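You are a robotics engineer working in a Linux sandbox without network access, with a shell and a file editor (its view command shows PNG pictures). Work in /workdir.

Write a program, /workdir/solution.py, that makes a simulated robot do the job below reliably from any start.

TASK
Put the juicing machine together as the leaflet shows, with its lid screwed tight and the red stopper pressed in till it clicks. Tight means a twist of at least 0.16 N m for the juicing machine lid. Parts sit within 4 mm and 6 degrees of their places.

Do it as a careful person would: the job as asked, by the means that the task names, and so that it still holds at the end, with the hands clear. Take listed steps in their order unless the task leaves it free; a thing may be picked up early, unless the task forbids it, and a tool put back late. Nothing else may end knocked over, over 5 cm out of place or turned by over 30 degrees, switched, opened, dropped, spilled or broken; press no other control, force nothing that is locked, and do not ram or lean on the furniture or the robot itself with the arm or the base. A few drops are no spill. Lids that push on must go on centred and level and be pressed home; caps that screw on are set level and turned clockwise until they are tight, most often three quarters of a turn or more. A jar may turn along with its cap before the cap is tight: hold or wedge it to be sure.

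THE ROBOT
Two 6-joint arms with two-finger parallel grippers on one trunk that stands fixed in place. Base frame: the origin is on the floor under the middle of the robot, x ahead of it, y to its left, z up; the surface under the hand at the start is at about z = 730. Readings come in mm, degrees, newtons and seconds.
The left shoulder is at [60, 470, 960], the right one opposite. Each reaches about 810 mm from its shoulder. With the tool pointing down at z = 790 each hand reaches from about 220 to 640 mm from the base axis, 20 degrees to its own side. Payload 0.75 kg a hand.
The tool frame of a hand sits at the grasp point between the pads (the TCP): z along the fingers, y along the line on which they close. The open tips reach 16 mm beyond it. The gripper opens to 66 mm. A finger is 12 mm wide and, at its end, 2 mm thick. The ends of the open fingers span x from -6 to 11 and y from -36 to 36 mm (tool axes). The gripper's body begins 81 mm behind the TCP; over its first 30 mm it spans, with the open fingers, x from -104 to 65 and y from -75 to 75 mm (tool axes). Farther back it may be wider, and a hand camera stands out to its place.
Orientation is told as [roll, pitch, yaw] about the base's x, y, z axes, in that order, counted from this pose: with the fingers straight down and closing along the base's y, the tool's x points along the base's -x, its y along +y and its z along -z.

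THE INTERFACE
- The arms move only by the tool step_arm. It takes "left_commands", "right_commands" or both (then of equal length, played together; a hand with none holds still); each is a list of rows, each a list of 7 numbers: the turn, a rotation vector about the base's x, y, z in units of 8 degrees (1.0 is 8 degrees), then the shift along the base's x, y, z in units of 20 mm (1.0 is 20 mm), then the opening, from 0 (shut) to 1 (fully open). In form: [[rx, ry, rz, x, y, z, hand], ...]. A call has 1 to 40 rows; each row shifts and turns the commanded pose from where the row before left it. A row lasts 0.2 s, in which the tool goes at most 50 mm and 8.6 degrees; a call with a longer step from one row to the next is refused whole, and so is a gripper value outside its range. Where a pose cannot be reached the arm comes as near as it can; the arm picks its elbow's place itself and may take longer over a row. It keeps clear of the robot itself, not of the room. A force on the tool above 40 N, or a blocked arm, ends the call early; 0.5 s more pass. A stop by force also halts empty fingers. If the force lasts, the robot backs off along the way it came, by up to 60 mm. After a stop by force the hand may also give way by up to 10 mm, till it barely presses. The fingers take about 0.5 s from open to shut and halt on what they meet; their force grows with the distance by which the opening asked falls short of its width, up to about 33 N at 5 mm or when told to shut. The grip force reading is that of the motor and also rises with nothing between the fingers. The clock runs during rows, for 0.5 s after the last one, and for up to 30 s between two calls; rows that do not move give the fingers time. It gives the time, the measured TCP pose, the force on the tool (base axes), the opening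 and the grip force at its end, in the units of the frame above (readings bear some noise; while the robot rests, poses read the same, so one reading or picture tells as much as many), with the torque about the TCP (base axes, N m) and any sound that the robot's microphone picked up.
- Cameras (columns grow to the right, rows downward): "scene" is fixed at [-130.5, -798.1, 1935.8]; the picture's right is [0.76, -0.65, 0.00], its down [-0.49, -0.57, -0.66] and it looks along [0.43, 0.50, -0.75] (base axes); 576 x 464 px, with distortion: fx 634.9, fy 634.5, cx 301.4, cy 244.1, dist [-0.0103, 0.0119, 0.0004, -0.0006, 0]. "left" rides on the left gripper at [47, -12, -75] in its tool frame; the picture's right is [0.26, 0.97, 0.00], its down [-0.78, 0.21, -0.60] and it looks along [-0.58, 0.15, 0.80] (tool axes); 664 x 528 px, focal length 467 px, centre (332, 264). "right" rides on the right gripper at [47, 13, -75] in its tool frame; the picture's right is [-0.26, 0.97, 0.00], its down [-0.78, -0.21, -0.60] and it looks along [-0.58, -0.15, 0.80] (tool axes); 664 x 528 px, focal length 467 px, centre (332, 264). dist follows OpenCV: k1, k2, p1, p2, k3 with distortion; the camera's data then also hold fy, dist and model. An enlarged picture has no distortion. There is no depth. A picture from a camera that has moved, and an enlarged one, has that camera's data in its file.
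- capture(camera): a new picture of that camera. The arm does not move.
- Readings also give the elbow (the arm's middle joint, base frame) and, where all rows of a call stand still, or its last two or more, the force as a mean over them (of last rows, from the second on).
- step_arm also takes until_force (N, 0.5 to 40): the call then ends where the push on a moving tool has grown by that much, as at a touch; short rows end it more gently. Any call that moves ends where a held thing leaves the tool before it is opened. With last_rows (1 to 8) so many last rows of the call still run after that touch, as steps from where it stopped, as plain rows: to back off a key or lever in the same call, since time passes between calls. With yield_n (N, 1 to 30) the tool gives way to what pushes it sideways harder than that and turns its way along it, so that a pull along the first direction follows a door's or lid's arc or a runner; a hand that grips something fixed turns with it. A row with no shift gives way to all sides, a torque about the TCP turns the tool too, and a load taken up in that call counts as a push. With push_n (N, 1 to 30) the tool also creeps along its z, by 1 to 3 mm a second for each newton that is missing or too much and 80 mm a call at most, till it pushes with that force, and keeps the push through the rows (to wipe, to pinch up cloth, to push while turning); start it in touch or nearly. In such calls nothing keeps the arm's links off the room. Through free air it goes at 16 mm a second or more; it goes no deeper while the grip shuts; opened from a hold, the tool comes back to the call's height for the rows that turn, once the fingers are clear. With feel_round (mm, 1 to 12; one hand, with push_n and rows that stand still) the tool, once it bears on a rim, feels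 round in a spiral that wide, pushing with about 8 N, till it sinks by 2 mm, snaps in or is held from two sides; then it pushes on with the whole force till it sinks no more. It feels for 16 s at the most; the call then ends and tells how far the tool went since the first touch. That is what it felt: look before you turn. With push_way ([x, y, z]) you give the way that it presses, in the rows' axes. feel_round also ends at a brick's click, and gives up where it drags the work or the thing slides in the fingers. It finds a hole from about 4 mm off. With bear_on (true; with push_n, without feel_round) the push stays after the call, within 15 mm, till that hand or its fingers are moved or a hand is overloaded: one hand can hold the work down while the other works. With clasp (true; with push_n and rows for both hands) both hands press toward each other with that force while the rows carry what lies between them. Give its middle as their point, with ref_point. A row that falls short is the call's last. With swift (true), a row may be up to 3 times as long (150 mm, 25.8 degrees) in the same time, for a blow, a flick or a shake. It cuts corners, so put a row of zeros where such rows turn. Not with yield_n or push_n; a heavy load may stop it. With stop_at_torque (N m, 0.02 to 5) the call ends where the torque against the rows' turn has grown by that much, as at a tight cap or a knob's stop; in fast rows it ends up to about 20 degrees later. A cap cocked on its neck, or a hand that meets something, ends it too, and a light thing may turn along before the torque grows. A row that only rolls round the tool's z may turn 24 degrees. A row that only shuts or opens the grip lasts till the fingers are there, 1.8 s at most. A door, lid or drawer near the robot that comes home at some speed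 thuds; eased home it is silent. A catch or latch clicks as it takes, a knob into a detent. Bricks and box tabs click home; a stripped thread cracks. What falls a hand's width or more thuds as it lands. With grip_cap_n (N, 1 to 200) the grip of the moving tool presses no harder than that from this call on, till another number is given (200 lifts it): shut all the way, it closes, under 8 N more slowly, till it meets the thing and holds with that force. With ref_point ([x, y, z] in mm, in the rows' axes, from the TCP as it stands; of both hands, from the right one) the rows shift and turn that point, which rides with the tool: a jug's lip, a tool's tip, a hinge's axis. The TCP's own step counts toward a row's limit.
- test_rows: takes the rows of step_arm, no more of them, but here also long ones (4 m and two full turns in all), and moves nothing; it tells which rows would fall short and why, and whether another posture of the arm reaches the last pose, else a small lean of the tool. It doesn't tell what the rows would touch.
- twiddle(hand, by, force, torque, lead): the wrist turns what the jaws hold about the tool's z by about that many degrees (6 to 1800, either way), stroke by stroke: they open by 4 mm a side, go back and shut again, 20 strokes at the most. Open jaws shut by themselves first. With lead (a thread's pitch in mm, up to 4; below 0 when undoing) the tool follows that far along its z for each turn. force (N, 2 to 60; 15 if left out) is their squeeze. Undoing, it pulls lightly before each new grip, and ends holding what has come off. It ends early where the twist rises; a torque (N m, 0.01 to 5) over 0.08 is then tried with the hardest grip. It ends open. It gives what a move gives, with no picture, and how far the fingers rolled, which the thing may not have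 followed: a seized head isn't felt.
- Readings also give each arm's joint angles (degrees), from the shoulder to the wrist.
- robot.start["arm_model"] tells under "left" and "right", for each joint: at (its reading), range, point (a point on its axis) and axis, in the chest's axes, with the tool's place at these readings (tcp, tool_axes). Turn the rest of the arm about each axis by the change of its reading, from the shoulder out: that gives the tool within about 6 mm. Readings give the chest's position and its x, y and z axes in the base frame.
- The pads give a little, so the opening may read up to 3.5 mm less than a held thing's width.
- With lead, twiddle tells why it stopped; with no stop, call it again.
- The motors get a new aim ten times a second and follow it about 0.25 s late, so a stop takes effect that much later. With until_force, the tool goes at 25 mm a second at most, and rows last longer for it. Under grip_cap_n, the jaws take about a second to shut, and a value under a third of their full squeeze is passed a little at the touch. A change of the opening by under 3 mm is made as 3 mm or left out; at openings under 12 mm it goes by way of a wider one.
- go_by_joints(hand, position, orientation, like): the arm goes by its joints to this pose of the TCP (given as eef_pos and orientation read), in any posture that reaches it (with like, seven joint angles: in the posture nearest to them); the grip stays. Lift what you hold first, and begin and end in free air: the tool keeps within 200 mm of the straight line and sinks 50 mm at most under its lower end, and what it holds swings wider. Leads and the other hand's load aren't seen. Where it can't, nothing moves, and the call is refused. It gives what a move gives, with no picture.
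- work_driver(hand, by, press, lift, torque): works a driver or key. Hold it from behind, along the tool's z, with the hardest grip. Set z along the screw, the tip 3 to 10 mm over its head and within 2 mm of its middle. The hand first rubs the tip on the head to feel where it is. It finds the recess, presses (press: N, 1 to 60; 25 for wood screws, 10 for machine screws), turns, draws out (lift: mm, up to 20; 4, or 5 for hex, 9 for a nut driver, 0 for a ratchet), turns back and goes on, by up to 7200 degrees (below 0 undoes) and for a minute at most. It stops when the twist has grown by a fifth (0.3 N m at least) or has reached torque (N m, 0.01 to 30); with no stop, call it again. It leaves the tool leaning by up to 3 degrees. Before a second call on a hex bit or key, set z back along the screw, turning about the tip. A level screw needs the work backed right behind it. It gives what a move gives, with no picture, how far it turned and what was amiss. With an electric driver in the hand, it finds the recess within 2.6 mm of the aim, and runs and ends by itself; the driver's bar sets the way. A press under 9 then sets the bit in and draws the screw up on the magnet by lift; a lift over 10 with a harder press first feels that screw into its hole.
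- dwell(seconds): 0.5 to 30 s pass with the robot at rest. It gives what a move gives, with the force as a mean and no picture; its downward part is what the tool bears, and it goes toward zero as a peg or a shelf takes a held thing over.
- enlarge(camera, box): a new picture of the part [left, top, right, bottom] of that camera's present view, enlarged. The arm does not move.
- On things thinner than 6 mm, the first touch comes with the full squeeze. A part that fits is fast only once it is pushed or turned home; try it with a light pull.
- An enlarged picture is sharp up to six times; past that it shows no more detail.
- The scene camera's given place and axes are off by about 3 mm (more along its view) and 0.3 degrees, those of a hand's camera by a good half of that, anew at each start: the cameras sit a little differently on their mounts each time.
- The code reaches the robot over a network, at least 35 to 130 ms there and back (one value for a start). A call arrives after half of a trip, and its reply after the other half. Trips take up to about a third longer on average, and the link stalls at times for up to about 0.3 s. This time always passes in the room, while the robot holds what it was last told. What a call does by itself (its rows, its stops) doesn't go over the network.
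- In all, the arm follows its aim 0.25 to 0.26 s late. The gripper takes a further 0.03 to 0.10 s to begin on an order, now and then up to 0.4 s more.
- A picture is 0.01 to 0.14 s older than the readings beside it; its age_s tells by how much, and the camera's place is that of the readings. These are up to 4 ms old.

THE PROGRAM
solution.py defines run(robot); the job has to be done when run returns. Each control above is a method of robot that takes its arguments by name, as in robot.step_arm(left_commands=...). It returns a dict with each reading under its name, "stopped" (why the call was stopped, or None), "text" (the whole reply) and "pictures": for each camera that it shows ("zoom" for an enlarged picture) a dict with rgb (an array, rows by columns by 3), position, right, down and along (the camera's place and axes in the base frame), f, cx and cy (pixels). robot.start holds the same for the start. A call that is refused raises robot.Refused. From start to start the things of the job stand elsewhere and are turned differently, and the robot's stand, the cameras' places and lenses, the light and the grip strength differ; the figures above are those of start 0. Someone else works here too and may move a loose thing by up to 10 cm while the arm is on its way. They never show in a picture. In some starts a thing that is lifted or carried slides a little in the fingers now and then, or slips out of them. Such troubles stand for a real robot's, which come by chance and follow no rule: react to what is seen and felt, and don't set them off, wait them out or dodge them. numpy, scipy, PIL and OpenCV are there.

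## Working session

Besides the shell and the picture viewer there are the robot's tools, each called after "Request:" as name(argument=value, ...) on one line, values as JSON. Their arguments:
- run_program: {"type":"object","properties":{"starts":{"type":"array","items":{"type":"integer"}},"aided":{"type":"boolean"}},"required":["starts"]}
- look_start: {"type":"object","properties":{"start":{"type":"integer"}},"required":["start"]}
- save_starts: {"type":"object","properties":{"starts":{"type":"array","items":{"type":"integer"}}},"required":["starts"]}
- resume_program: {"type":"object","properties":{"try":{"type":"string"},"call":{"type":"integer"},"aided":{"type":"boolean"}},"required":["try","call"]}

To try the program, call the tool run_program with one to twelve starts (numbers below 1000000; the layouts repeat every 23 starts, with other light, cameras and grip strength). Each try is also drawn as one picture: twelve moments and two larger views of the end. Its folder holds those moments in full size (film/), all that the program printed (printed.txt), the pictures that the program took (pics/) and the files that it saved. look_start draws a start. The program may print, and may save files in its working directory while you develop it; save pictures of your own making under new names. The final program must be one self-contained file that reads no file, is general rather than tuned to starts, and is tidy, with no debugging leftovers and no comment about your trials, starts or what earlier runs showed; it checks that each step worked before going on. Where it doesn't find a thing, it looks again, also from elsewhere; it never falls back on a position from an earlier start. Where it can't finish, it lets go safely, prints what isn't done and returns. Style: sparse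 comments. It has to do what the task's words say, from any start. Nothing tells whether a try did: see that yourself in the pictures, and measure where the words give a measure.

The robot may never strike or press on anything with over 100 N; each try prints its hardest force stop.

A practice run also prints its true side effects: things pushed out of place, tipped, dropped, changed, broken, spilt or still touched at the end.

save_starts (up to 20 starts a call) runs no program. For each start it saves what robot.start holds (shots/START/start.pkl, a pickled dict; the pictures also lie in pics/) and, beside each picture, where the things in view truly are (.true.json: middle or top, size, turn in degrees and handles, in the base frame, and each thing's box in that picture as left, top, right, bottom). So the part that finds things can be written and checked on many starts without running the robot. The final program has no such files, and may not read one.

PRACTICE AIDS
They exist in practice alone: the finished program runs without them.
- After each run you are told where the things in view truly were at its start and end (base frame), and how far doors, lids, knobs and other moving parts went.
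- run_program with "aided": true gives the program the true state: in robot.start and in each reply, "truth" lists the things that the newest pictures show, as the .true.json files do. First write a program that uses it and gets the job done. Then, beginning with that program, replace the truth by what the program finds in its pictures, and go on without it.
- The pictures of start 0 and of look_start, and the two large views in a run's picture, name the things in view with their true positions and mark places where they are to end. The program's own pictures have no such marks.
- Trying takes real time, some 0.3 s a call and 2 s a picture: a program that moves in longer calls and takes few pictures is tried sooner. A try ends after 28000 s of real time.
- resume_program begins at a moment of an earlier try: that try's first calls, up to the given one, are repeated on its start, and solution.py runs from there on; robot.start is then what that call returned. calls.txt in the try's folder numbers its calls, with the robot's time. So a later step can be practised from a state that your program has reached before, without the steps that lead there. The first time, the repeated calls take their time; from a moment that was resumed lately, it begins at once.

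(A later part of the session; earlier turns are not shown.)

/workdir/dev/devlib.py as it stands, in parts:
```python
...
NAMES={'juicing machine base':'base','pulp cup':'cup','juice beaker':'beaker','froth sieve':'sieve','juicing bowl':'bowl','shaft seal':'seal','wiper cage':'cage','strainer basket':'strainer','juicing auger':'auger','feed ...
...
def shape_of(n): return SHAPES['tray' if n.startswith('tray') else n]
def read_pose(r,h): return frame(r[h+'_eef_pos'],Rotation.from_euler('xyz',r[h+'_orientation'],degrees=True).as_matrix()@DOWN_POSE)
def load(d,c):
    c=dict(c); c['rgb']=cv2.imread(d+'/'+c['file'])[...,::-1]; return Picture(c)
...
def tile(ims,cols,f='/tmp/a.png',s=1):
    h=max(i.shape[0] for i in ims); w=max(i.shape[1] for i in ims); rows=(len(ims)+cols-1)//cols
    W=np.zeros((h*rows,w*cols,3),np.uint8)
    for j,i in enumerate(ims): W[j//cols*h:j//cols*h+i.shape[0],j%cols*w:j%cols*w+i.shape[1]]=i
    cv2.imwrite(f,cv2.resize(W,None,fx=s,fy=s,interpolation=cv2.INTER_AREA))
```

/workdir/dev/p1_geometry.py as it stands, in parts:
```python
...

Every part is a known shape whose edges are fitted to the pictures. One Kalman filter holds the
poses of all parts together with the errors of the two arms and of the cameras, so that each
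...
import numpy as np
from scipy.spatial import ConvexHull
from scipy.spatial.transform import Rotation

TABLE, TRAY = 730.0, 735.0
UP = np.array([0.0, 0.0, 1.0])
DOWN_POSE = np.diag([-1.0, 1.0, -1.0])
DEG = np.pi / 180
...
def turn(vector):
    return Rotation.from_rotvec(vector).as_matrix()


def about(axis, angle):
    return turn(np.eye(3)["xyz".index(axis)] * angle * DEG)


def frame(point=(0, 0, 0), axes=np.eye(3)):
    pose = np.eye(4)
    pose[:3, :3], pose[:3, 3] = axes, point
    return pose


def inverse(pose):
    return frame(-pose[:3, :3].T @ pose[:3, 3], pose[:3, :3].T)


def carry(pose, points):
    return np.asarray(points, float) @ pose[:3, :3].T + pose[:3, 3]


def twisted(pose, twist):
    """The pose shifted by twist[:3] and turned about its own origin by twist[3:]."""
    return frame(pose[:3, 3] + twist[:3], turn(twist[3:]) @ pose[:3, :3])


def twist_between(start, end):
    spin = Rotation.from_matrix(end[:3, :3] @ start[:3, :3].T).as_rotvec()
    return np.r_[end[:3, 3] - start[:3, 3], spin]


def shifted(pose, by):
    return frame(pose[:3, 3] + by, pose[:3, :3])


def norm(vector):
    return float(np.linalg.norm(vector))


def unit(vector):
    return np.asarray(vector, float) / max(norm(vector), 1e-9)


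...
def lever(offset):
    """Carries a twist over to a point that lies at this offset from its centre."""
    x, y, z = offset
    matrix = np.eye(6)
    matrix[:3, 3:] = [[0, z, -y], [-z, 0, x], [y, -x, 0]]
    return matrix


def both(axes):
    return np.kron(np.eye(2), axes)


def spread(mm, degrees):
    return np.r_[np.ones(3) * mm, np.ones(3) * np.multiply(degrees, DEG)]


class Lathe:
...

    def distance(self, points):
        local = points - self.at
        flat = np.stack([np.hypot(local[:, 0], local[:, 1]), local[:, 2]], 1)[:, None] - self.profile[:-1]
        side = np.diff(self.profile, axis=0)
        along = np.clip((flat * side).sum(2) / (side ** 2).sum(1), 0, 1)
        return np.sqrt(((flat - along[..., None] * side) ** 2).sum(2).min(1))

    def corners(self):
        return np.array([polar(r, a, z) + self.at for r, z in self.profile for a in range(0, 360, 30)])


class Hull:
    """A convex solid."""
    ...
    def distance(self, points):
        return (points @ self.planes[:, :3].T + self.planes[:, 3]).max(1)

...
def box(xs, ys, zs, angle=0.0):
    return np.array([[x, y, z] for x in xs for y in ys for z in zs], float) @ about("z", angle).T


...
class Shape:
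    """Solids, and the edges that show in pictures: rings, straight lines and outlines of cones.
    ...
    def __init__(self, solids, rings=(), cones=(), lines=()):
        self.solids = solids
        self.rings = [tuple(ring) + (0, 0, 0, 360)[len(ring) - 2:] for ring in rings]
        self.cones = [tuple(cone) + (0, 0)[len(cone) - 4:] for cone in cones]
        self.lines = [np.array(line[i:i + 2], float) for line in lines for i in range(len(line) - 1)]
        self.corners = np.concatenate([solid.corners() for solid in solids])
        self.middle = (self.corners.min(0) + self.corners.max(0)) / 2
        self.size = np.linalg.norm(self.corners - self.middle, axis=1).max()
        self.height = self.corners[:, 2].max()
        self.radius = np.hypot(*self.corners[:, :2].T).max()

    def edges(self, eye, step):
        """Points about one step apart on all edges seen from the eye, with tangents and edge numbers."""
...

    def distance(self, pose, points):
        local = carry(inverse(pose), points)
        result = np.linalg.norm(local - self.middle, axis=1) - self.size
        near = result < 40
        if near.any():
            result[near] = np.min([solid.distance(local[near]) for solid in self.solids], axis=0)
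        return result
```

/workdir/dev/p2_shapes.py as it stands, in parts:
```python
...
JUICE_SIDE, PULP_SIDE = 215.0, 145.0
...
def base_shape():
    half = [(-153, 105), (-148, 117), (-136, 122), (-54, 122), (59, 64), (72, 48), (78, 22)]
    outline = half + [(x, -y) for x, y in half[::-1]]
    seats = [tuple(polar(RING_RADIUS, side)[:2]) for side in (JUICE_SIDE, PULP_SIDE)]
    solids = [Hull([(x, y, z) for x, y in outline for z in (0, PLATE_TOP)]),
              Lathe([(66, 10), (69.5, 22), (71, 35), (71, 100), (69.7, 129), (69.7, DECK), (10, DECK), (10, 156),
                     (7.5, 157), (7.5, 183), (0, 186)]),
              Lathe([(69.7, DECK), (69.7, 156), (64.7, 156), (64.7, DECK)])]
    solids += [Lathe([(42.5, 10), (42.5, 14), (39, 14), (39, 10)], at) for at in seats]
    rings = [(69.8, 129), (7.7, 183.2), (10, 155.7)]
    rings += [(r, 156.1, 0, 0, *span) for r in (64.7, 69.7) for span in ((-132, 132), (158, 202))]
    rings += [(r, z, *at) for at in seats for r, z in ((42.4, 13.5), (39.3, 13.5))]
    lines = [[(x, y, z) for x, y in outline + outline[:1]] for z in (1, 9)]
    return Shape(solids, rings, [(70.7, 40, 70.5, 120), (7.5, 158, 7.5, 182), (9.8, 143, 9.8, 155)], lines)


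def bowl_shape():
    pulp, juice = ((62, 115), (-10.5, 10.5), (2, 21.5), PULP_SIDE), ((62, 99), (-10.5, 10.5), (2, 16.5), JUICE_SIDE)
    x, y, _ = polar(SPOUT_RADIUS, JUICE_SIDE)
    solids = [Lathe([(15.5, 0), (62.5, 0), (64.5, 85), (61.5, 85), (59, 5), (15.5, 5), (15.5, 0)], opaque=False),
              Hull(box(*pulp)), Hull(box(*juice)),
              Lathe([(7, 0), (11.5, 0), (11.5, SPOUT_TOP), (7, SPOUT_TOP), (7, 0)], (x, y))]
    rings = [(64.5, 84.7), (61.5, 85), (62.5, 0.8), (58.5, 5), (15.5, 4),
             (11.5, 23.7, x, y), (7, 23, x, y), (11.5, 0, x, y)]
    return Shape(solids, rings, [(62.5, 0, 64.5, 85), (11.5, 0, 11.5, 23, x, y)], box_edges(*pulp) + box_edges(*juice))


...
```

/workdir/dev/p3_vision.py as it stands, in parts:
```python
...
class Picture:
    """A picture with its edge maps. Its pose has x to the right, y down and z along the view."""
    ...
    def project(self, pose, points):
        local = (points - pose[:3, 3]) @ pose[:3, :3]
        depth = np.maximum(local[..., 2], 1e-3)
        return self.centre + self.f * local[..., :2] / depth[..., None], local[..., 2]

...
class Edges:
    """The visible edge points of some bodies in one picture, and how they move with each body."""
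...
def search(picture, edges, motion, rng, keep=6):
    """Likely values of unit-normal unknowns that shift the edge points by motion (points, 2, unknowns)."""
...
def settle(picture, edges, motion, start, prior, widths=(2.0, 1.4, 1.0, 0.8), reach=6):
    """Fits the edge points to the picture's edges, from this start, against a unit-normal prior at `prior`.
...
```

```bash
cd /workdir/dev; python3 - <<'E'
s=open('p1_geometry.py').read()
s=s.replace("from scipy.spatial import ConvexHull\n","from scipy.spatial import ConvexHull, cKDTree\n")
s=s.replace('''def about(axis, angle):
    return turn(np.eye(3)["xyz".index(axis)] * angle * DEG)


def frame(point=(0, 0, 0), axes=np.eye(3)):
    pose = np.eye(4)
    pose[:3, :3], pose[:3, 3] = axes, point
    return pose
''','''def about(axis, angle):
    i, j = {"x": (1, 2), "y": (2, 0), "z": (0, 1)}[axis]
    cos, sin = np.cos(np.multiply(angle, DEG)), np.sin(np.multiply(angle, DEG))
    axes = np.tile(np.eye(3), np.shape(angle) + (1, 1))
    axes[..., i, i], axes[..., i, j], axes[..., j, i], axes[..., j, j] = cos, -sin, sin, cos
    return axes


def frame(point=(0, 0, 0), axes=np.eye(3)):
    pose = np.tile(np.eye(4), np.broadcast_shapes(np.shape(point)[:-1], np.shape(axes)[:-2]) + (1, 1))
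    pose[..., :3, :3], pose[..., :3, 3] = axes, point
    return pose


def spun(angle):
    return frame(axes=about("z", angle))
''')
s=s.replace('''    return frame(-pose[:3, :3].T @ pose[:3, 3], pose[:3, :3].T)''','''    return np.linalg.inv(pose)''')
s=s.replace('''    return frame(pose[:3, 3] + by, pose[:3, :3])''','''    return frame(pose[..., :3, 3] + by, pose[..., :3, :3])''')
i=s.index("    def distance(self, points):\n        local = points - self.at"); j=s.index("    def corners(self):\n        return np.array([polar")
s=s[:i]+'''    def skin(self, step):
        points = []
        for start, end in zip(self.profile[:-1], self.profile[1:]):
            for radius, z in np.linspace(start, end, int(norm(end - start) / step) + 2):
                angle = np.linspace(0, 2 * np.pi, int(2 * np.pi * radius / step) + 1, endpoint=False)
                points.append(np.stack([radius * np.cos(angle), radius * np.sin(angle), z + 0 * angle], 1))
        return np.concatenate(points) + self.at

'''+s[j:]
i=s.index("    def distance(self, points):\n        return (points @"); j=s.index("    def corners(self):\n        return self.points")
s=s[:i]+'''    def skin(self, step):
        points = []
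        for corners in self.points[ConvexHull(self.points).simplices]:
            n = int(np.linalg.norm(corners - np.roll(corners, 1, 0), axis=1).max() / step) + 1
            points.append(np.array([(i, j, n - i - j) for i in range(n + 1) for j in range(n + 1 - i)]) / n @ corners)
        return np.concatenate(points)

'''+s[j:]
i=s.index("    def distance(self, pose, points):")
s=s[:i]+'''    def skin(self, step):
        """Points about one step apart all over the surface."""
        if step not in self.skins:
            points = np.concatenate([solid.skin(step) for solid in self.solids])
            self.skins[step] = points[np.unique(np.round(points / (0.8 * step)), axis=0, return_index=True)[1]]
        return self.skins[step]
'''
s=s.replace("        self.radius = np.hypot(*self.corners[:, :2].T).max()\n","        self.radius = np.hypot(*self.corners[:, :2].T).max()\n        self.skins = {}\n")
open('p1_geometry.py','w').write(s)

s=open('p2_shapes.py').read()
s=s.replace("rings = [(69.8, 129), (7.7, 183.2), (10, 155.7)]","rings = [(69.6, 128.6), (7.7, 183.2), (10, 155.7)]")
s=s.replace("((42.4, 13.5), (39.3, 13.5))","((42.4, 14.7), (39.3, 14.7))").replace("for z in (1, 9)]","for z in (3.7, 9.8)]")
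s=s.replace("(42.5, 14), (39, 14)","(42.5, 15), (39, 15)")
s=s.replace("rings = [(64.5, 84.7), (61.5, 85), (62.5, 0.8), (58.5, 5), (15.5, 4),\n             (11.5, 23.7, x, y), (7, 23, x, y), (11.5, 0, x, y)]","rings = [(64.7, 84.7), (61.5, 85), (62.3, 0.8), (58.5, 5), (15.5, 2.5),\n             (11.5, 23.7, x, y), (7, 23.7, x, y), (11.5, 0, x, y)]")
s=s.replace("(2, 21.5), PULP_SIDE","(1.2, 21.5), PULP_SIDE").replace("(2, 16.5), JUICE_SIDE","(1.2, 16.5), JUICE_SIDE")
open('p2_shapes.py','w').write(s)
E
sed -n 1,36p c3.py; cat c4.py | head -30; grep -n "text" -r ../runs/008_start17/printed.txt | head -3; head -c 1500 ../runs/008_start17/calls.txt; head -c 2500 ../runs/008_start17/printed.txt
```

```text
# residual shape errors per edge
from c1 import *
from collections import defaultdict
D=defaultdict(list)
for d in sorted(glob.glob('../runs/009_*')):
    for c in pickle.load(open(d+'/fit.pkl','rb')):
        sd=np.sqrt(np.diag(c['cov']))
        if c['cam']=='scene' or c['sup']<.3 or sd[:3].max()>.6: continue
        pic=load(d,c); eye=c['eye']; h=c['cam']
        T={NAMES[n]:true_pose(t) for n,t in c['truth'].items() if n in NAMES and 'stopper' not in n}
        bodies=[(shape_of(n),p) for n,p in T.items()]
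        tool=eye@inverse(pic.pose)@read_pose(c['r'],h); g=c['r'][h+'_finger_gap']
        E=Edges(pic,eye,bodies,bodies+[(FINGERS[s],tool@frame((0,s*g/2,0))) for s in(-1,1)]+[(PALM,tool)])
        off,q=pic.crossings(E.pixels,E.normals,12)
        for i,(n,p) in enumerate(T.items()):
            m=(E.owner==i)&(E.depth<420)
            if not m.any(): continue
            J=np.einsum('ni,nik->nk',E.normals[m],E.by_body[m][:,:,:3])@p[:3,:3]
            D['tray' if 'tray' in n else n].append(np.c_[E.number[m],carry(inverse(p),E.points[m]),J,off[m],q[m]])
pickle.dump({n:np.concatenate(v) for n,v in D.items()},open('/tmp/res.pkl','wb'))
from devlib import *
D=pickle.load(open('/tmp/res.pkl','rb'))
def score(A,pred,w=.9):
    return (A[:,11:15]*np.exp(-.5*((A[:,7:11]-pred[...,None])/w)**2)).max(-1).mean(-1)
def grid(A,J1,J2,R=4,st=.25):
    if len(A)>2500: k=np.random.default_rng(0).permutation(len(A))[:2500]; A,J1,J2=A[k],J1[k],J2[k]
    g=np.arange(-R,R+.01,st); S=np.array([score(A,a*J1+g[:,None]*J2) for a in g])
    i,j=np.unravel_index(S.argmax(),S.shape); return g[i],g[j],S.max(),S[len(g)//2,len(g)//2]
for n in (sys.argv[1:] or D):
    A=D[n]; S=SHAPES[n]
    print(n,'shift xy %.2f %.2f (%.2f from %.2f)'%grid(A,A[:,4],A[:,5],5))
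    for k in np.unique(A[:,0]).astype(int):
        B=A[A[:,0]==k]
        if len(B)<60: continue
        nr,nl=len(S.rings),len(S.lines)
        if k<nr or k>=nr+nl:
            e=S.rings[k] if k<nr else S.cones[(k-nr-nl)//2]
            c=e[2:4] if k<nr else e[4:6]
            rad=B[:,1:3]-c; rad/=np.linalg.norm(rad,axis=1)[:,None]
            a,b,s,s0=grid(B,(B[:,4:6]*rad).sum(1),B[:,6]*(k<nr))
            if k<nr: print('   ring',np.round(e[:2],1),'-> %.2f %.2f  (%.2f from %.2f)'%(e[0]+a,e[1]+b,s,s0),len(B), 'xy %.2f %.2f'%grid(B,B[:,4],B[:,5])[:2] if c[0] else '')
            elif (k-nr-nl)%2==0: print('   cone',e[:4],'dr %.2f (%.2f from %.2f)'%(a,s,s0))
        else:
            l=S.lines[k-nr]; t=unit(l[1]-l[0])
            if norm(l[1]-l[0])<15: continue
            u=unit(np.cross(t,UP)) if abs(t[2])<.5 else np.array([1.,0,0]); v=np.cross(u,t)
            a,b,s,s0=grid(B,B[:,4:7]@u,B[:,4:7]@v)
            print('   line',l.round(0).ravel(),'by',a*u+b*v,'(%.2f from %.2f)'%(s,s0))
1 2.8 s step_arm
2 3.6 s step_arm
3 3.7 s capture
4 4.8 s step_arm
5 5.6 s step_arm
6 5.7 s capture
7 7.1 s step_arm
8 8.0 s step_arm
9 8.1 s capture
10 10.1 s step_arm
11 10.2 s capture
12 11.6 s step_arm
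13 13.0 s step_arm
14 14.4 s step_arm
15 15.8 s step_arm
16 17.3 s step_arm
17 18.7 s step_arm
18 20.1 s step_arm
19 21.5 s step_arm
20 22.9 s step_arm
21 24.3 s step_arm
22 25.8 s step_arm
23 27.2 s step_arm
24 28.9 s step_arm
25 30.3 s step_arm
26 30.4 s capture
15.1 26.0 [-3.7, -3.0, 0.7]
[530.9, -59.4, 913.0] [14.6, 12.2, 2.9] 15.1 [493.0, -60.0, 823.0] -93.0
[524.2, -62.0, 912.7] [15.9, 12.9, 2.7] 15.0 [488.0, -62.0, 823.0] -93.0
[516.9, -64.1, 912.6] [17.8, 13.8, 1.0] 15.0 [481.0, -65.0, 823.0] -92.0
[508.8, -66.1, 912.6] [17.1, 12.0, 1.3] 14.7 [474.0, -67.0, 823.0] -90.0
[500.2, -68.2, 912.7] [17.6, 11.9, 1.0] 14.6 [466.0, -70.0, 823.0] -89.0
[491.9, -70.0, 912.3] [15.4, 10.2, 1.3] 14.6 [458.0, -72.0, 823.0] -88.0
[485.0, -70.9, 912.3] [17.2, 11.4, 0.9] 14.3 [452.0, -74.0, 823.0] -87.0
[476.0, -72.9, 911.8] [17.1, 10.7, 0.5] 14.0 [444.0, -76.0, 823.0] -85.0
[467.1, -74.0, 911.6] [17.9, 9.7, -0.1] 13.9 [436.0, -77.0, 823.0] -84.0
[456.2, -72.9, 911.7] [16.8, 9.4, 0.5] 13.8 [425.0, -77.0, 823.0] -83.0
[445.4, -73.0, 911.6] [16.8, 9.7, -0.2] 13.8 [415.0, -77.0, 823.0] -82.0
[438.6, -73.7, 911.7] [17.6, 10.2, 0.2] 13.8 [409.0, -78.0, 823.0] -82.0
```

```bash
cd /workdir/dev; cat > p4_world.py <<'E'
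# ---------------------------------------------------------------- what is where

UPPER_ARM, FOREARM, WRIST = 305.9, 300.0, 200.0
JOINT_RANGE = np.array([(-170, 170), (-85, 78), (19, 160), (-168, 168), (20, 122), (-171, 171)])
FULL_GAP = 66.0
STRAY = spread(1.3, 0.25)


class Body:
    """A thing or camera with an estimated pose. Its six unknowns are a twist in its parent's axes."""

    def __init__(self, world, name, shape=None):
        self.name, self.shape = name, shape
        self.unknowns = world.allot(self, 6)
        self.parent = self.local = None

    @property
    def pose(self):
        return self.parent.pose @ self.local if self.parent else self.local

    @property
    def place(self):
        return self.pose[:3, 3]

    def slope(self):
        """How the pose in the room moves with the unknowns of the whole world."""
        if not self.parent:
            return self.unknowns
        above = self.parent.pose
        return both(above[:3, :3]) @ self.unknowns + lever(self.place - above[:3, 3]) @ self.parent.slope()

    def absorb(self, change):
        if self.local is not None:
            self.local = twisted(self.local, self.unknowns @ change)


class Arm:
    """An arm whose joints are off their readings by fixed angles, and whose hand strays a little besides."""

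    def __init__(self, world, name, side):
        self.name, self.side = name, side
        self.shoulder = np.array([60.0, 470.0 * side, 960.0])
        self.unknowns = world.allot(self, 12)
        self.offsets, self.stray = np.zeros(6), np.zeros(6)
        self.read = self.pose = self.load = None
        self.gap, self.opening = FULL_GAP, 1.0

    def joints(self, poses):
        wrist = poses[..., :3, 3] - WRIST * poses[..., :3, 2] - self.shoulder
        cos = ((wrist ** 2).sum(-1) - UPPER_ARM ** 2 - FOREARM ** 2) / (2 * UPPER_ARM * FOREARM)
        bend = np.arccos(np.clip(cos, -1, 1))
        lift = np.arctan2(np.hypot(wrist[..., 0], wrist[..., 1]), wrist[..., 2]) \
            - np.arctan2(FOREARM * np.sin(bend), UPPER_ARM + FOREARM * np.cos(bend))
        waist = np.arctan2(wrist[..., 1], wrist[..., 0])
        rest = about("y", -(lift + bend) / DEG) @ about("z", -waist / DEG) @ poses[..., :3, :3]
        return np.stack([waist, lift, bend, np.arctan2(rest[..., 1, 2], rest[..., 0, 2]),
                         np.arccos(np.clip(rest[..., 2, 2], -1, 1)),
                         np.arctan2(rest[..., 2, 1], -rest[..., 2, 0])], -1) / DEG

    def chain(self, joints):
        """The frames after each of the six joints; the last one is the tool's."""
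        frames, pose = [], frame(self.shoulder)
        for i, length in enumerate((0, 0, UPPER_ARM, 0, FOREARM, WRIST)):
            pose = pose @ frame((0, 0, length), about("zyyzyz"[i], joints[..., i]))
            frames.append(pose)
        return frames

    def refresh(self):
        self.frames = self.chain(self.joints(self.read) + self.offsets)
        self.pose = twisted(self.frames[5], self.stray)

    def reading_for(self, pose):
        return self.chain(self.joints(twisted(pose, -self.stray)) - self.offsets)[5]

    def slack(self, poses):
        """Degrees left to the nearest joint limit; below zero the pose is out of reach."""
        joints = self.joints(poses) - self.offsets
        return np.minimum(joints - JOINT_RANGE[:, 0], JOINT_RANGE[:, 1] - joints).min(-1)

    def slope(self):
        axes = np.array([pose[:3, i] for pose, i in zip(self.frames, (2, 1, 1, 2, 1, 2))])
        arms = self.pose[:3, 3] - np.array([pose[:3, 3] for pose in self.frames])
        return np.c_[np.r_[np.cross(axes, arms).T, axes.T] * DEG, np.eye(6)] @ self.unknowns

    def absorb(self, change):
        change = self.unknowns @ change
        self.offsets, self.stray = self.offsets + change[:6], self.stray + change[6:]
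        self.refresh()

    def solids(self):
        fingers = [(shape, self.pose @ frame((0, side * self.gap / 2, 0))) for side, shape in FINGERS.items()]
        return fingers + [(PALM, self.pose), (LINK, self.frames[3]), (LINK, self.frames[1])]


class World:
    """The Kalman filter over arms, cameras and things, and the looks that feed it."""
    UNKNOWNS = 2 * 12 + (3 + len(SHAPES) + 1) * 6

    def __init__(self, robot):
        self.robot, self.rng = robot, np.random.default_rng(0)
        self.members, self.used = [], 0
        self.covariance = np.zeros((self.UNKNOWNS, self.UNKNOWNS))
        self.arms = {name: Arm(self, name, side) for name, side in (("left", 1), ("right", -1))}
        self.things = {name: Body(self, name, shape) for name, shape in SHAPES.items() if name != "tray"}
        self.things.update({name: Body(self, name, SHAPES["tray"]) for name in ("left tray", "right tray")})
        self.cameras = {name: Body(self, name) for name in ("scene", "left", "right")}
        self.lenses = {name: Picture(robot.start["pictures"][name]) for name in self.cameras}
        self.note(robot.start)
        self.put(self.cameras["scene"], self.lenses["scene"].pose, np.r_[3, 3, 6, np.full(3, 0.3 * DEG)])
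        for name, arm in self.arms.items():
            self.add_noise(arm.unknowns.T, np.r_[1.2, 1.0, 1.2, 2.6, 2.0, 3.5, STRAY])
            mount = arm.pose @ inverse(arm.read) @ self.lenses[name].pose
            self.put(self.cameras[name], mount, np.r_[1.5, 1.5, 3, np.full(3, 0.17 * DEG)], arm)
        self.mounts = {name: camera.local for name, camera in self.cameras.items()}

    def allot(self, member, count):
        self.members.append(member)
        self.used += count
        return np.eye(self.UNKNOWNS)[self.used - count:self.used]

    def add_noise(self, ways, sigma):
        self.covariance += (ways * sigma) @ (ways * sigma).T

    def absorb(self, change):
        for member in self.members:
            member.absorb(change)

    def note(self, reply):
        for name, arm in self.arms.items():
            if name + "_eef_pos" in reply:
                axes = Rotation.from_euler("xyz", reply[name + "_orientation"], degrees=True).as_matrix()
                arm.gap, arm.force = reply[name + "_finger_gap"], np.array(reply[name + "_force"])
                self.moved(arm, frame(reply[name + "_eef_pos"], axes @ DOWN_POSE))

    def moved(self, arm, read):
        if arm.read is not None:
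            way = norm(twist_between(arm.read, read) / spread(200, 50))
            kept = np.exp(-way)
            fading = np.eye(self.UNKNOWNS) - (1 - kept) * arm.unknowns[6:].T @ arm.unknowns[6:]
            self.covariance = fading @ self.covariance @ fading.T
            self.add_noise(arm.unknowns.T, np.r_[np.full(6, 0.03 * np.sqrt(way)), STRAY * np.sqrt(1 - kept ** 2)])
            arm.stray = arm.stray * kept
        arm.read = read
        arm.refresh()

    def put(self, body, pose, sigma, parent=None):
        """Starts the estimate of a body afresh."""
        body.parent, body.local = parent, inverse(parent.pose) @ pose if parent else pose
        others = np.eye(self.UNKNOWNS) - body.unknowns.T @ body.unknowns
        self.covariance = others @ self.covariance @ others
        self.loosen(body, sigma)

    def loosen(self, body, sigma, pivot=None):
        """Adds doubt in the axes and about the origin of the pivot, a pose in the body's parent."""
        pivot = body.local if pivot is None else pivot
        self.add_noise(body.unknowns.T @ lever(body.local[:3, 3] - pivot[:3, 3]) @ both(pivot[:3, :3]), sigma)

    def relative_slope(self, body, other):
        if not other:
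            return body.slope()
        return both(other.pose[:3, :3]).T @ (body.slope() - lever(body.place - other.pose[:3, 3]) @ other.slope())

    def attach(self, body, parent):
        """From now on the body rides with the parent; None is the room."""
        pose, slope = body.pose, self.relative_slope(body, parent)
        change = np.eye(self.UNKNOWNS) + body.unknowns.T @ (slope - body.unknowns)
        self.covariance = change @ self.covariance @ change.T
        body.parent, body.local = parent, inverse(parent.pose) @ pose if parent else pose

    def doubt(self, body, other):
        slope = self.relative_slope(body, other)
        return np.sqrt(np.diag(slope @ self.covariance @ slope.T))

    def observe(self, slope, misfit, sigma):
        cross = self.covariance @ slope.T
        gain = cross @ np.linalg.inv(slope @ cross + np.diag(np.square(sigma)))
        self.covariance -= gain @ cross.T
        self.absorb(gain @ misfit)

    def known(self):
        return [body for body in self.things.values() if body.local is not None]

    def screens(self):
        return [(body.shape, body.pose) for body in self.known()] + sum((a.solids() for a in self.arms.values()), [])

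    def shoot(self, name, point=None, width=None):
        """A new picture; with a point, enlarged until it is that wide there."""
        lens, reply = self.lenses[name], None
        if point is not None:
            pixel, depth = lens.project(self.cameras[name].pose, point)
            half = lens.size / 2 * np.clip(width * lens.f / max(depth, 1) / lens.size[1], 1 / 6, 1)
            if half[0] < 0.4 * lens.size[0]:
                pixel = np.clip(pixel, half, lens.size - half)
                reply = self.robot.enlarge(camera=name, box=[int(v) for v in np.r_[pixel - half, pixel + half]])
        picture = Picture(reply["pictures"]["zoom"] if reply else self.robot.capture(camera=name)["pictures"][name])
        arm = self.arms.get(name)
        picture.camera = self.cameras[name]
        picture.aim = inverse(arm.read @ self.mounts[name] if arm else self.mounts[name]) @ picture.pose
        return picture

    def eye(self, picture):
        return picture.camera.pose @ picture.aim

    def edges(self, picture, bodies, border=4):
        eye = self.eye(picture)
        edges = Edges(picture, eye, [(body.shape, body.pose) for body in bodies], self.screens(), border=border)
        motion = edges.by_eye @ (lever(eye[:3, 3] - picture.camera.place) @ picture.camera.slope())
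        for owner, body in enumerate(bodies):
            mine = edges.owner == owner
            motion[mine] += edges.by_body[mine] @ body.slope()
        return edges, motion

    def fit(self, picture, bodies):
        """Updates the filter from the edges of these bodies. Returns each one's share of edges found."""
        edges, motion = self.edges(picture, bodies)
        if len(motion) < 12:
            return {}
        scale = np.sqrt(np.diag(self.covariance)) + 1e-9
        sizes, ways = np.linalg.eigh(self.covariance / np.outer(scale, scale))
        root = scale[:, None] * ways * np.sqrt(np.maximum(sizes, 0))
        flat = motion.reshape(-1, self.UNKNOWNS) @ root
        sizes, ways = np.linalg.eigh(flat.T @ flat)
        root = root @ ways[:, sizes > min(0.01, sizes.max() / 2)]
        motion, zero = motion @ root, np.zeros(root.shape[1])
        fits = sorted((settle(picture, edges, motion, start, zero)
                       for start in search(picture, edges, motion, self.rng)), key=lambda fit: -fit[3])
        values, information, support, merit = fits[0]
        rate = np.einsum("ni,nik->nk", edges.normals, motion)
        rival = max([fit[3] for fit in fits if np.sqrt(np.mean((rate @ (fit[0] - values)) ** 2)) > 3], default=-9)
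        if support.mean() < 0.2 or merit < 3 or merit - rival < 0.1 * merit + 1:
            return {}
        self.absorb(root @ values)
        while np.abs(motion @ values).max() > 12 and information is not None:
            edges, motion = self.edges(picture, bodies)
            motion, zero = motion @ root, zero - values
            values, information, support, merit = settle(picture, edges, motion, 0 * zero, zero, (3, 2, 1.4, 1, 0.8), 8)
            self.absorb(root @ values)
        self.covariance -= root @ (np.eye(len(values)) - np.linalg.inv(information)) @ root.T
        counts = np.bincount(edges.owner, minlength=len(bodies))
        return {body: support[edges.owner == i].mean() for i, body in enumerate(bodies) if counts[i] >= 12}

    def look(self, name, point=None, width=None, apart=()):
        """Takes a picture and fits it: first all things at rest, then one by one those that are apart."""
        picture = self.shoot(name, point, width)
        for body in self.known():
            self.loosen(body, spread(0.04, (0.02, 0.02, 0)))
        found = self.fit(picture, [body for body in self.known() if body not in apart])
        for body in apart:
            found.update(self.fit(picture, [body]))
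        return found
E
cat > p5_motion.py <<'E'
# ---------------------------------------------------------------- moving

STAND = Shape([Hull(box((130, 170), (-600, 600), (700, 835)))])
LEAFLET = Shape([Hull(box((205, 210), (-260, 220), (0, 260)))])
SKIN_STEP = 5.0


class Failure(Exception):
    """A step did not work out."""


class Dropped(Failure):
    """The hand has lost what it held."""


def length_of(start, end):
    twist = twist_between(start, end)
    return max(norm(twist[:3]), norm(twist[3:]) / DEG * 5)


class Space:
    """The room as one arm has to mind it, with its jaws at some gap and with some load."""

    def __init__(self, world, arm, ignore=(), gap=None, load=None):
        self.arm = arm
        other = next(a for a in world.arms.values() if a is not arm)
        fine = [(body.shape, body.pose) for body in world.known() if body not in ignore and body.parent is not arm]
        coarse = other.solids() + [(STAND, frame())]
        tray = world.things["left tray"]
        if tray.local is not None:
            coarse.append((LEAFLET, tray.pose))
        self.tree = cKDTree(np.concatenate([carry(pose, shape.skin(SKIN_STEP)) for shape, pose in fine]
                                           + [carry(pose, shape.skin(14.0)) for shape, pose in coarse]),
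                            balanced_tree=False, compact_nodes=False)
        gap = arm.gap if gap is None else gap
        self.hand = np.concatenate([shape.skin(7.0) + (0, side * gap / 2, 0) for side, shape in FINGERS.items()]
                                   + [PALM.skin(11.0)])
        if load is not None:
            self.hand = np.r_[self.hand, carry(load.local, load.shape.skin(8.0))]

    def clearance(self, joints, enough=30.0):
        frames = self.arm.chain(np.atleast_2d(joints))
        points = np.concatenate([skin @ pose[:, :3, :3].transpose(0, 2, 1) + pose[:, None, :3, 3]
                                 for skin, pose in ((self.hand, frames[5]), (LINK.skin(25.0), frames[3]))], 1)
        distance = self.tree.query(points, distance_upper_bound=enough)[0]
        return np.minimum(np.minimum(distance, points[..., 2] - TABLE + 5).min(1), enough)

    def swept(self, start, end):
        count = int((np.abs(end - start) * (10, 10, 8, 3, 4, 2.2)).max() / 18) + 2
        return np.linspace(start, end, count)

    def route(self, start, end, rng, margin=18.0):
        """Joint angles from start to end along which everything keeps clear."""
        arm = self.arm
        ends = self.clearance([start, end], margin)
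        between = arm.chain(start + rng.choice([0, 0, 0.25, 0.5, 0.75, 1, 1], (90, 1)) * (end - start))[5]
        back = between[:, :3, 3] - arm.shoulder
        back = -back / np.linalg.norm(back, axis=1)[:, None] * (1, 1, 0) * rng.random((90, 1)) ** 2 * 220
        detours = arm.joints(shifted(between, back + UP * rng.random((90, 1)) ** 1.5 * 260))
        detours = np.clip(detours - arm.offsets, *JOINT_RANGE.T) + arm.offsets
        nodes = np.r_[[start, end], detours[self.clearance(detours, margin) >= margin]]
        cost = np.linalg.norm((nodes[:, None] - nodes) * (3, 3, 2, 1, 1, 0.7), axis=2) + 8
        passed = {}
        for _ in range(250):
            before = dijkstra(cost, indices=1, return_predecessors=True)[1]
            if before[0] < 0:
                break
            path = [0]
            while path[-1] != 1:
                path.append(before[path[-1]])
            for i, j in zip(path, path[1:]):
                if (i, j) not in passed:
                    sweep = self.swept(nodes[i], nodes[j])
                    steps = np.arange(len(sweep))
                    needed = np.minimum(ends[0] - 1.5 + 2 * steps if i == 0 else margin,
                                        ends[1] - 1.5 + 2 * steps[::-1] if j == 1 else margin)
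                    passed[i, j] = (self.clearance(sweep, margin) >= np.minimum(needed, margin)).all()
                if not passed[i, j]:
                    cost[i, j] = cost[j, i] = 0
                    break
            else:
                return np.concatenate([self.swept(nodes[i], nodes[j])[1:] for i, j in zip(path, path[1:])])
        raise Failure(f"no free way for the {arm.name} hand")


class Mover:
    """Moves the hands to true poses."""

    def __init__(self, world):
        self.world, self.robot = world, world.robot

    def play(self, arm, rows, **options):
        for first in range(0, len(rows), 40):
            reply = self.robot.step_arm(**{arm.name + "_commands": rows[first:first + 40]}, **options)
            self.world.note(reply)
            if reply["stopped"]:
                break
        return reply

    def follow(self, arm, poses, speed=130.0, rest=0, **options):
        """Leads the hand through the poses, gently at both ends; speed is in mm a second."""
        path = [arm.read] + [arm.reading_for(pose) for pose in poses]
        marks = np.cumsum([0] + [length_of(a, b) + 1e-6 for a, b in zip(path, path[1:])])
        count = int(marks[-1] / (0.2 * speed)) + 1
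        if count > 2:
            count += 2
        pace = np.minimum(np.minimum(np.arange(count), np.arange(count)[::-1]) + 1, 3)
        rows, last = [], arm.read
        for place in np.interp(np.cumsum(pace) / pace.sum() * marks[-1], marks, np.arange(len(path))):
            i = min(int(place), len(path) - 2)
            pose = twisted(path[i], twist_between(path[i], path[i + 1]) * (place - i))
            step, last = twist_between(last, pose), pose
            rows.append([*(step[3:] / DEG / 8).tolist(), *(step[:3] / 20).tolist(), arm.opening])
        return self.play(arm, rows + [[0] * 6 + [arm.opening]] * rest, **options)

    def straight(self, arm, pose, speed=80.0, **options):
        count = int(length_of(arm.pose, pose) / 25) + 1
        twist = twist_between(arm.pose, pose)
        return self.follow(arm, [twisted(arm.pose, twist * (i + 1) / count) for i in range(count)], speed, **options)

    def reach(self, arm, pose, within=1.0, speed=80.0, tries=4):
        """Goes straight to the pose, and corrects what the soft joints leave over."""
        for _ in range(tries):
            miss = twist_between(arm.pose, pose)
            if norm(miss[:3]) < within and norm(miss[3:]) < 0.6 * within * DEG:
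                break
            self.check(arm, self.straight(arm, pose, speed))

    def travel(self, arm, pose, ignore=()):
        space = Space(self.world, arm, ignore, load=arm.load)
        joints = space.route(arm.joints(arm.pose), arm.joints(pose), self.world.rng)
        self.check(arm, self.follow(arm, list(arm.chain(joints)[5]), 130.0 if arm.load else 170.0))

    def check(self, arm, reply):
        if reply["stopped"]:
            raise Failure(f"the {arm.name} arm was stopped: {reply['stopped']}")

    def jaws(self, arm, gap, **options):
        arm.opening = float(np.clip(gap / FULL_GAP, 0, 1))
        return self.play(arm, [[0] * 6 + [arm.opening]] * 2, **options)
E
sed -i 's/^from scipy.spatial import ConvexHull, cKDTree/from scipy.sparse.csgraph import dijkstra\nfrom scipy.spatial import ConvexHull, cKDTree/' p1_geometry.py
python3 - <<'E'
from devlib import *
import json
for c in pickle.load(open('../runs/009_start11/log.pkl','rb'))[:30]:
    if c['cam']=='scene': 
        if c['file'][:4] in('k001','k002'): print({k:v for k,v in c.items() if k not in('r','truth')})
        continue
    m=inverse(read_pose(c['r'],c['cam']))@load('../runs/009_start11',c).pose
    print(c['file'],m[:3,3],Rotation.from_matrix(m[:3,:3]).as_rotvec()/DEG,c.get('age_s'))
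E
```

```text
{'position': array([ 354. ,  906.1, 1542.2]), 'right': array([-0.97, -0.26,  0.  ]), 'down': array([-0.18,  0.65, -0.74]), 'along': array([ 0.19, -0.71, -0.68]), 'f': 537.0, 'cx': 301.4, 'cy': 244.1, 'fy': 536.7, 'dist': array([-0.01,  0.01,  0.  , -0.  ,  0.  ]), 'model': 'radial', 'age_s': 0.089, 'tag': 'scene', 'cam': 'scene', 'file': 'k001_scene.png'}
{'position': array([ 354. ,  906.1, 1542.2]), 'right': array([-0.97, -0.26,  0.  ]), 'down': array([-0.18,  0.65, -0.74]), 'along': array([ 0.19, -0.71, -0.68]), 'f': 1515.3, 'cx': 182.8, 'cy': 325.3, 'age_s': 0.069, 'tag': 'juicing_machine_base', 'cam': 'scene', 'file': 'k002_juicing_machine_base.png'}
k015_left.png [ 47.33 -13.18 -75.23] [-31.16 -24.05  72.47] 0.091
k016_left.png [ 47.09 -13.24 -75.47] [-31.21 -24.    72.43] 0.068
k017_left.png [ 46.48 -12.9  -75.67] [-31.21 -23.94  72.42] 0.082
k018_left.png [ 47.34 -13.25 -75.73] [-31.2  -23.97  72.42] 0.081
k019_left.png [ 46.91 -13.09 -75.37] [-31.19 -24.01  72.43] 0.081
k020_left.png [ 47.98 -12.2  -75.79] [-31.16 -24.05  72.44] 0.07
k021_left.png [ 47.98 -12.66 -76.08] [-31.14 -23.96  72.42] 0.086
k022_left.png [ 46.7  -13.13 -75.27] [-31.21 -23.91  72.42] 0.095
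k023_left.png [ 47.21 -12.93 -75.67] [-31.19 -23.97  72.43] 0.085
k024_left.png [ 46.56 -12.72 -75.34] [-31.2  -23.98  72.48] 0.084
k025_left.png [ 47.31 -13.02 -75.79] [-31.2  -23.98  72.46] 0.073
k026_left.png [ 46.79 -13.1  -75.59] [-31.2  -23.92  72.44] 0.083
k027_left.png [ 47.72 -12.1  -75.66] [-31.11 -24.03  72.38] 0.091
k028_left.png [ 47.95 -12.52 -75.75] [-31.09 -24.01  72.41] 0.097
k029_leftfull.png [ 47.95 -12.52 -75.75] [-31.09 -24.01  72.41] 0.077
k030_left.png [ 46.86 -13.05 -75.76] [-31.17 -23.96  72.44] 0.096
```

```bash
cd /workdir/dev; python3 - <<'E'
s=open('p4_world.py').read()
s=s.replace('''        arm = self.arms.get(name)
        picture.camera = self.cameras[name]
        picture.aim = inverse(arm.read @ self.mounts[name] if arm else self.mounts[name]) @ picture.pose
        return picture

    def eye(self, picture):
        return picture.camera.pose @ picture.aim

    def edges(self, picture, bodies, border=4):
        eye = self.eye(picture)
        edges = Edges(picture, eye, [(body.shape, body.pose) for body in bodies], self.screens(), border=border)
        motion = edges.by_eye @ (lever(eye[:3, 3] - picture.camera.place) @ picture.camera.slope())
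''','''        picture.camera = self.cameras[name]
        if name in self.arms:
            self.moved(self.arms[name], picture.pose @ inverse(self.mounts[name]))
        return picture

    def edges(self, picture, bodies):
        edges = Edges(picture, picture.camera.pose, [(body.shape, body.pose) for body in bodies], self.screens())
        motion = edges.by_eye @ picture.camera.slope()
''')
open('p4_world.py','w').write(s)
E
cat >> p5_motion.py <<'E'


def viewpoint(arm, target, heading, dip, distance):
    """The tool pose from which the hand's camera sees the target between the open fingers."""
    axes = about("z", heading) @ about("y", dip - 60) @ DOWN_POSE
    sight = axes @ unit((-0.5, 0.13 * arm.side, 0.866))
    return frame(target - distance * sight - axes @ (47, -12 * arm.side, -75), axes)
E
cat > harness.py <<'E'
"""dev only: wraps the robot, logs calls, truth and pictures"""
import sys; sys.path.insert(0,'/workdir/dev')
import devlib
from devlib import *
class Spy:
    def __init__(s,robot):
        s.robot=robot; s.start=robot.start; s.Refused=robot.Refused; s.calls=[]; s.truth={}; s.t=0; s.take(robot.start); s.last={}
    def take(s,r):
        s.fresh={NAMES[t['name']]:t for t in r.get('truth',[]) if t['name'] in NAMES}; s.truth.update(s.fresh); s.t=r.get('time',s.t)
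    def __getattr__(s,k):
        def f(**a):
            r=getattr(s.robot,k)(**a); s.take(r)
            if 'left_eef_pos' in r: s.last={q:v for q,v in r.items() if q not in('pictures','truth')}
            s.calls.append((k,a,{q:v for q,v in r.items() if q not in('pictures','truth')}))
            s.pics=r.get('pictures')
            return r
        return f
E
cat > ../solution.py <<'E'
import sys; sys.path.insert(0,'/workdir/dev')
from harness import *
def run(robot):
    spy=Spy(robot); w=World(spy); m=Mover(w); log=[]
    def keep(cam,tag,**k):
        w.shoot(cam,**k); d=dict(list(spy.pics.values())[0]); f='k%03d_%s.png'%(len(log),tag); cv2.imwrite(f,d.pop('rgb')[...,::-1])
        d.update(file=f,cam=cam,tag=tag,r=dict(spy.last),truth=dict(spy.truth)); log.append(d)
    for a in w.arms.values(): m.travel(a,viewpoint(a,np.array([300,300*a.side,730]),-25*a.side,82,400))
    for a in w.arms.values():
        s=a.side
        for tag,t,h,dip,d in (('B',(300,300*s),-25*s,82,400),('A',(520,330*s),0,72,420),('C',(520,230*s),-45*s,65,420),('D',(500,440*s),5*s,75,400),('P',(520,0),-45*s,42,520)):
            m.travel(a,viewpoint(a,np.array([*t,745.]),h,dip,d))
            p=[a.read[:3,3]]
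            if tag in 'AP':
                for i in range(3): w.note(spy.dwell(seconds=.5)); p.append(a.read[:3,3])
                print(a.name,tag,p[0],np.diff(p,axis=0).ravel(),spy.last[a.name+'_joint angles'],a.joints(a.read))
            keep(a.name,a.name[0]+tag)
    keep('scene','scene')
    for y in (330,0,-330): keep('scene','tile',point=np.array([470,y,760.]),width=480)
    pickle.dump(log,open('log.pkl','wb'))
E
python3 - <<'E'
from devlib import *
class R: pass
r=R(); r.start=pickle.load(open('../shots/3/start.pkl','rb'))
w=World(r)
for a in w.arms.values():
    print(a.joints(a.read),r.start[a.name+'_joint angles'],twist_between(a.pose,a.read))
    s=a.side
    for tag,t,h,dip,d in (('B',(300,300*s),-25*s,82,400),('A',(520,330*s),0,72,420),('C',(520,230*s),-45*s,65,420),('D',(500,440*s),5*s,75,400),('P',(520,0),-45*s,42,520)):
        P=viewpoint(a,np.array([*t,745.]),h,dip,d); t0=time.time(); sp=Space(w,a); t1=time.time()
        J=sp.route(a.joints(a.pose),a.joints(P),w.rng)
        print(tag,P[:3,3],a.joints(P),a.slack(P),len(J),t1-t0,time.time()-t1)
E
```

```text
[-57.13  53.8   24.87   0.02 102.27 -56.82] [57.1, 42.4, 0.0, 36.4, 0.0, 102.1, 56.8] [-0. -0.  0. -0. -0. -0.]
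B [ 247.27  280.93 1050.66] [-40.86   7.26  87.97  -6.11 105.92 -16.44] 16.079926656481433 29 0.04107308387756348 0.038392066955566406
A [ 421.67  287.85 1057.98] [-24.31  27.95  57.57  -5.09 105.38 -25.19] 16.621906331636055 19 0.0008554458618164062 0.03446626663208008
C [ 394.22  296.18 1043.66] [-28.24  17.8   73.8    1.44  93.19  16.78] 28.81018043378431 22 0.0008301734924316406 0.03554701805114746
D [ 427.06  393.9  1043.54] [ -9.7   24.06  66.44  -3.88 104.   -15.16] 17.99797712810164 27 0.0008256435394287109 0.03664112091064453
P [ 258.1   184.06 1033.23] [-57.49  -1.82  99.93   4.25  64.36 -13.74] 44.355181629546806 34 0.0008022785186767578 0.03735613822937012
[31.9  12.77 78.16 -0.06 89.93 31.7 ] [31.9, 1.5, 0.0, 89.5, 0.0, 89.9, 31.7] [-0.  0. -0. -0.  0. -0.]
B [ 247.27 -280.93 1050.66] [ 40.86   7.26  87.97   6.11 105.92  16.44] 16.079926656481433 5 0.0007722377777099609 0.028783321380615234
A [ 421.67 -287.85 1057.98] [ 24.31  27.95  57.57   5.09 105.38  25.19] 16.621906331636055 10 0.0007476806640625 0.02831435203552246
C [ 394.22 -296.18 1043.66] [ 28.24  17.8   73.8   -1.44  93.19 -16.78] 28.81018043378431 6 0.0007355213165283203 0.026707887649536133
D [ 427.06 -393.9  1043.54] [  9.7   24.06  66.44   3.88 104.    15.16] 17.99797712810164 13 0.0007436275482177734 0.028899192810058594
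P [ 258.1  -184.06 1033.23] [57.49 -1.82 99.93 -4.25 64.36 13.74] 44.355181629546806 15 0.0008130073547363281 0.030269622802734375
```

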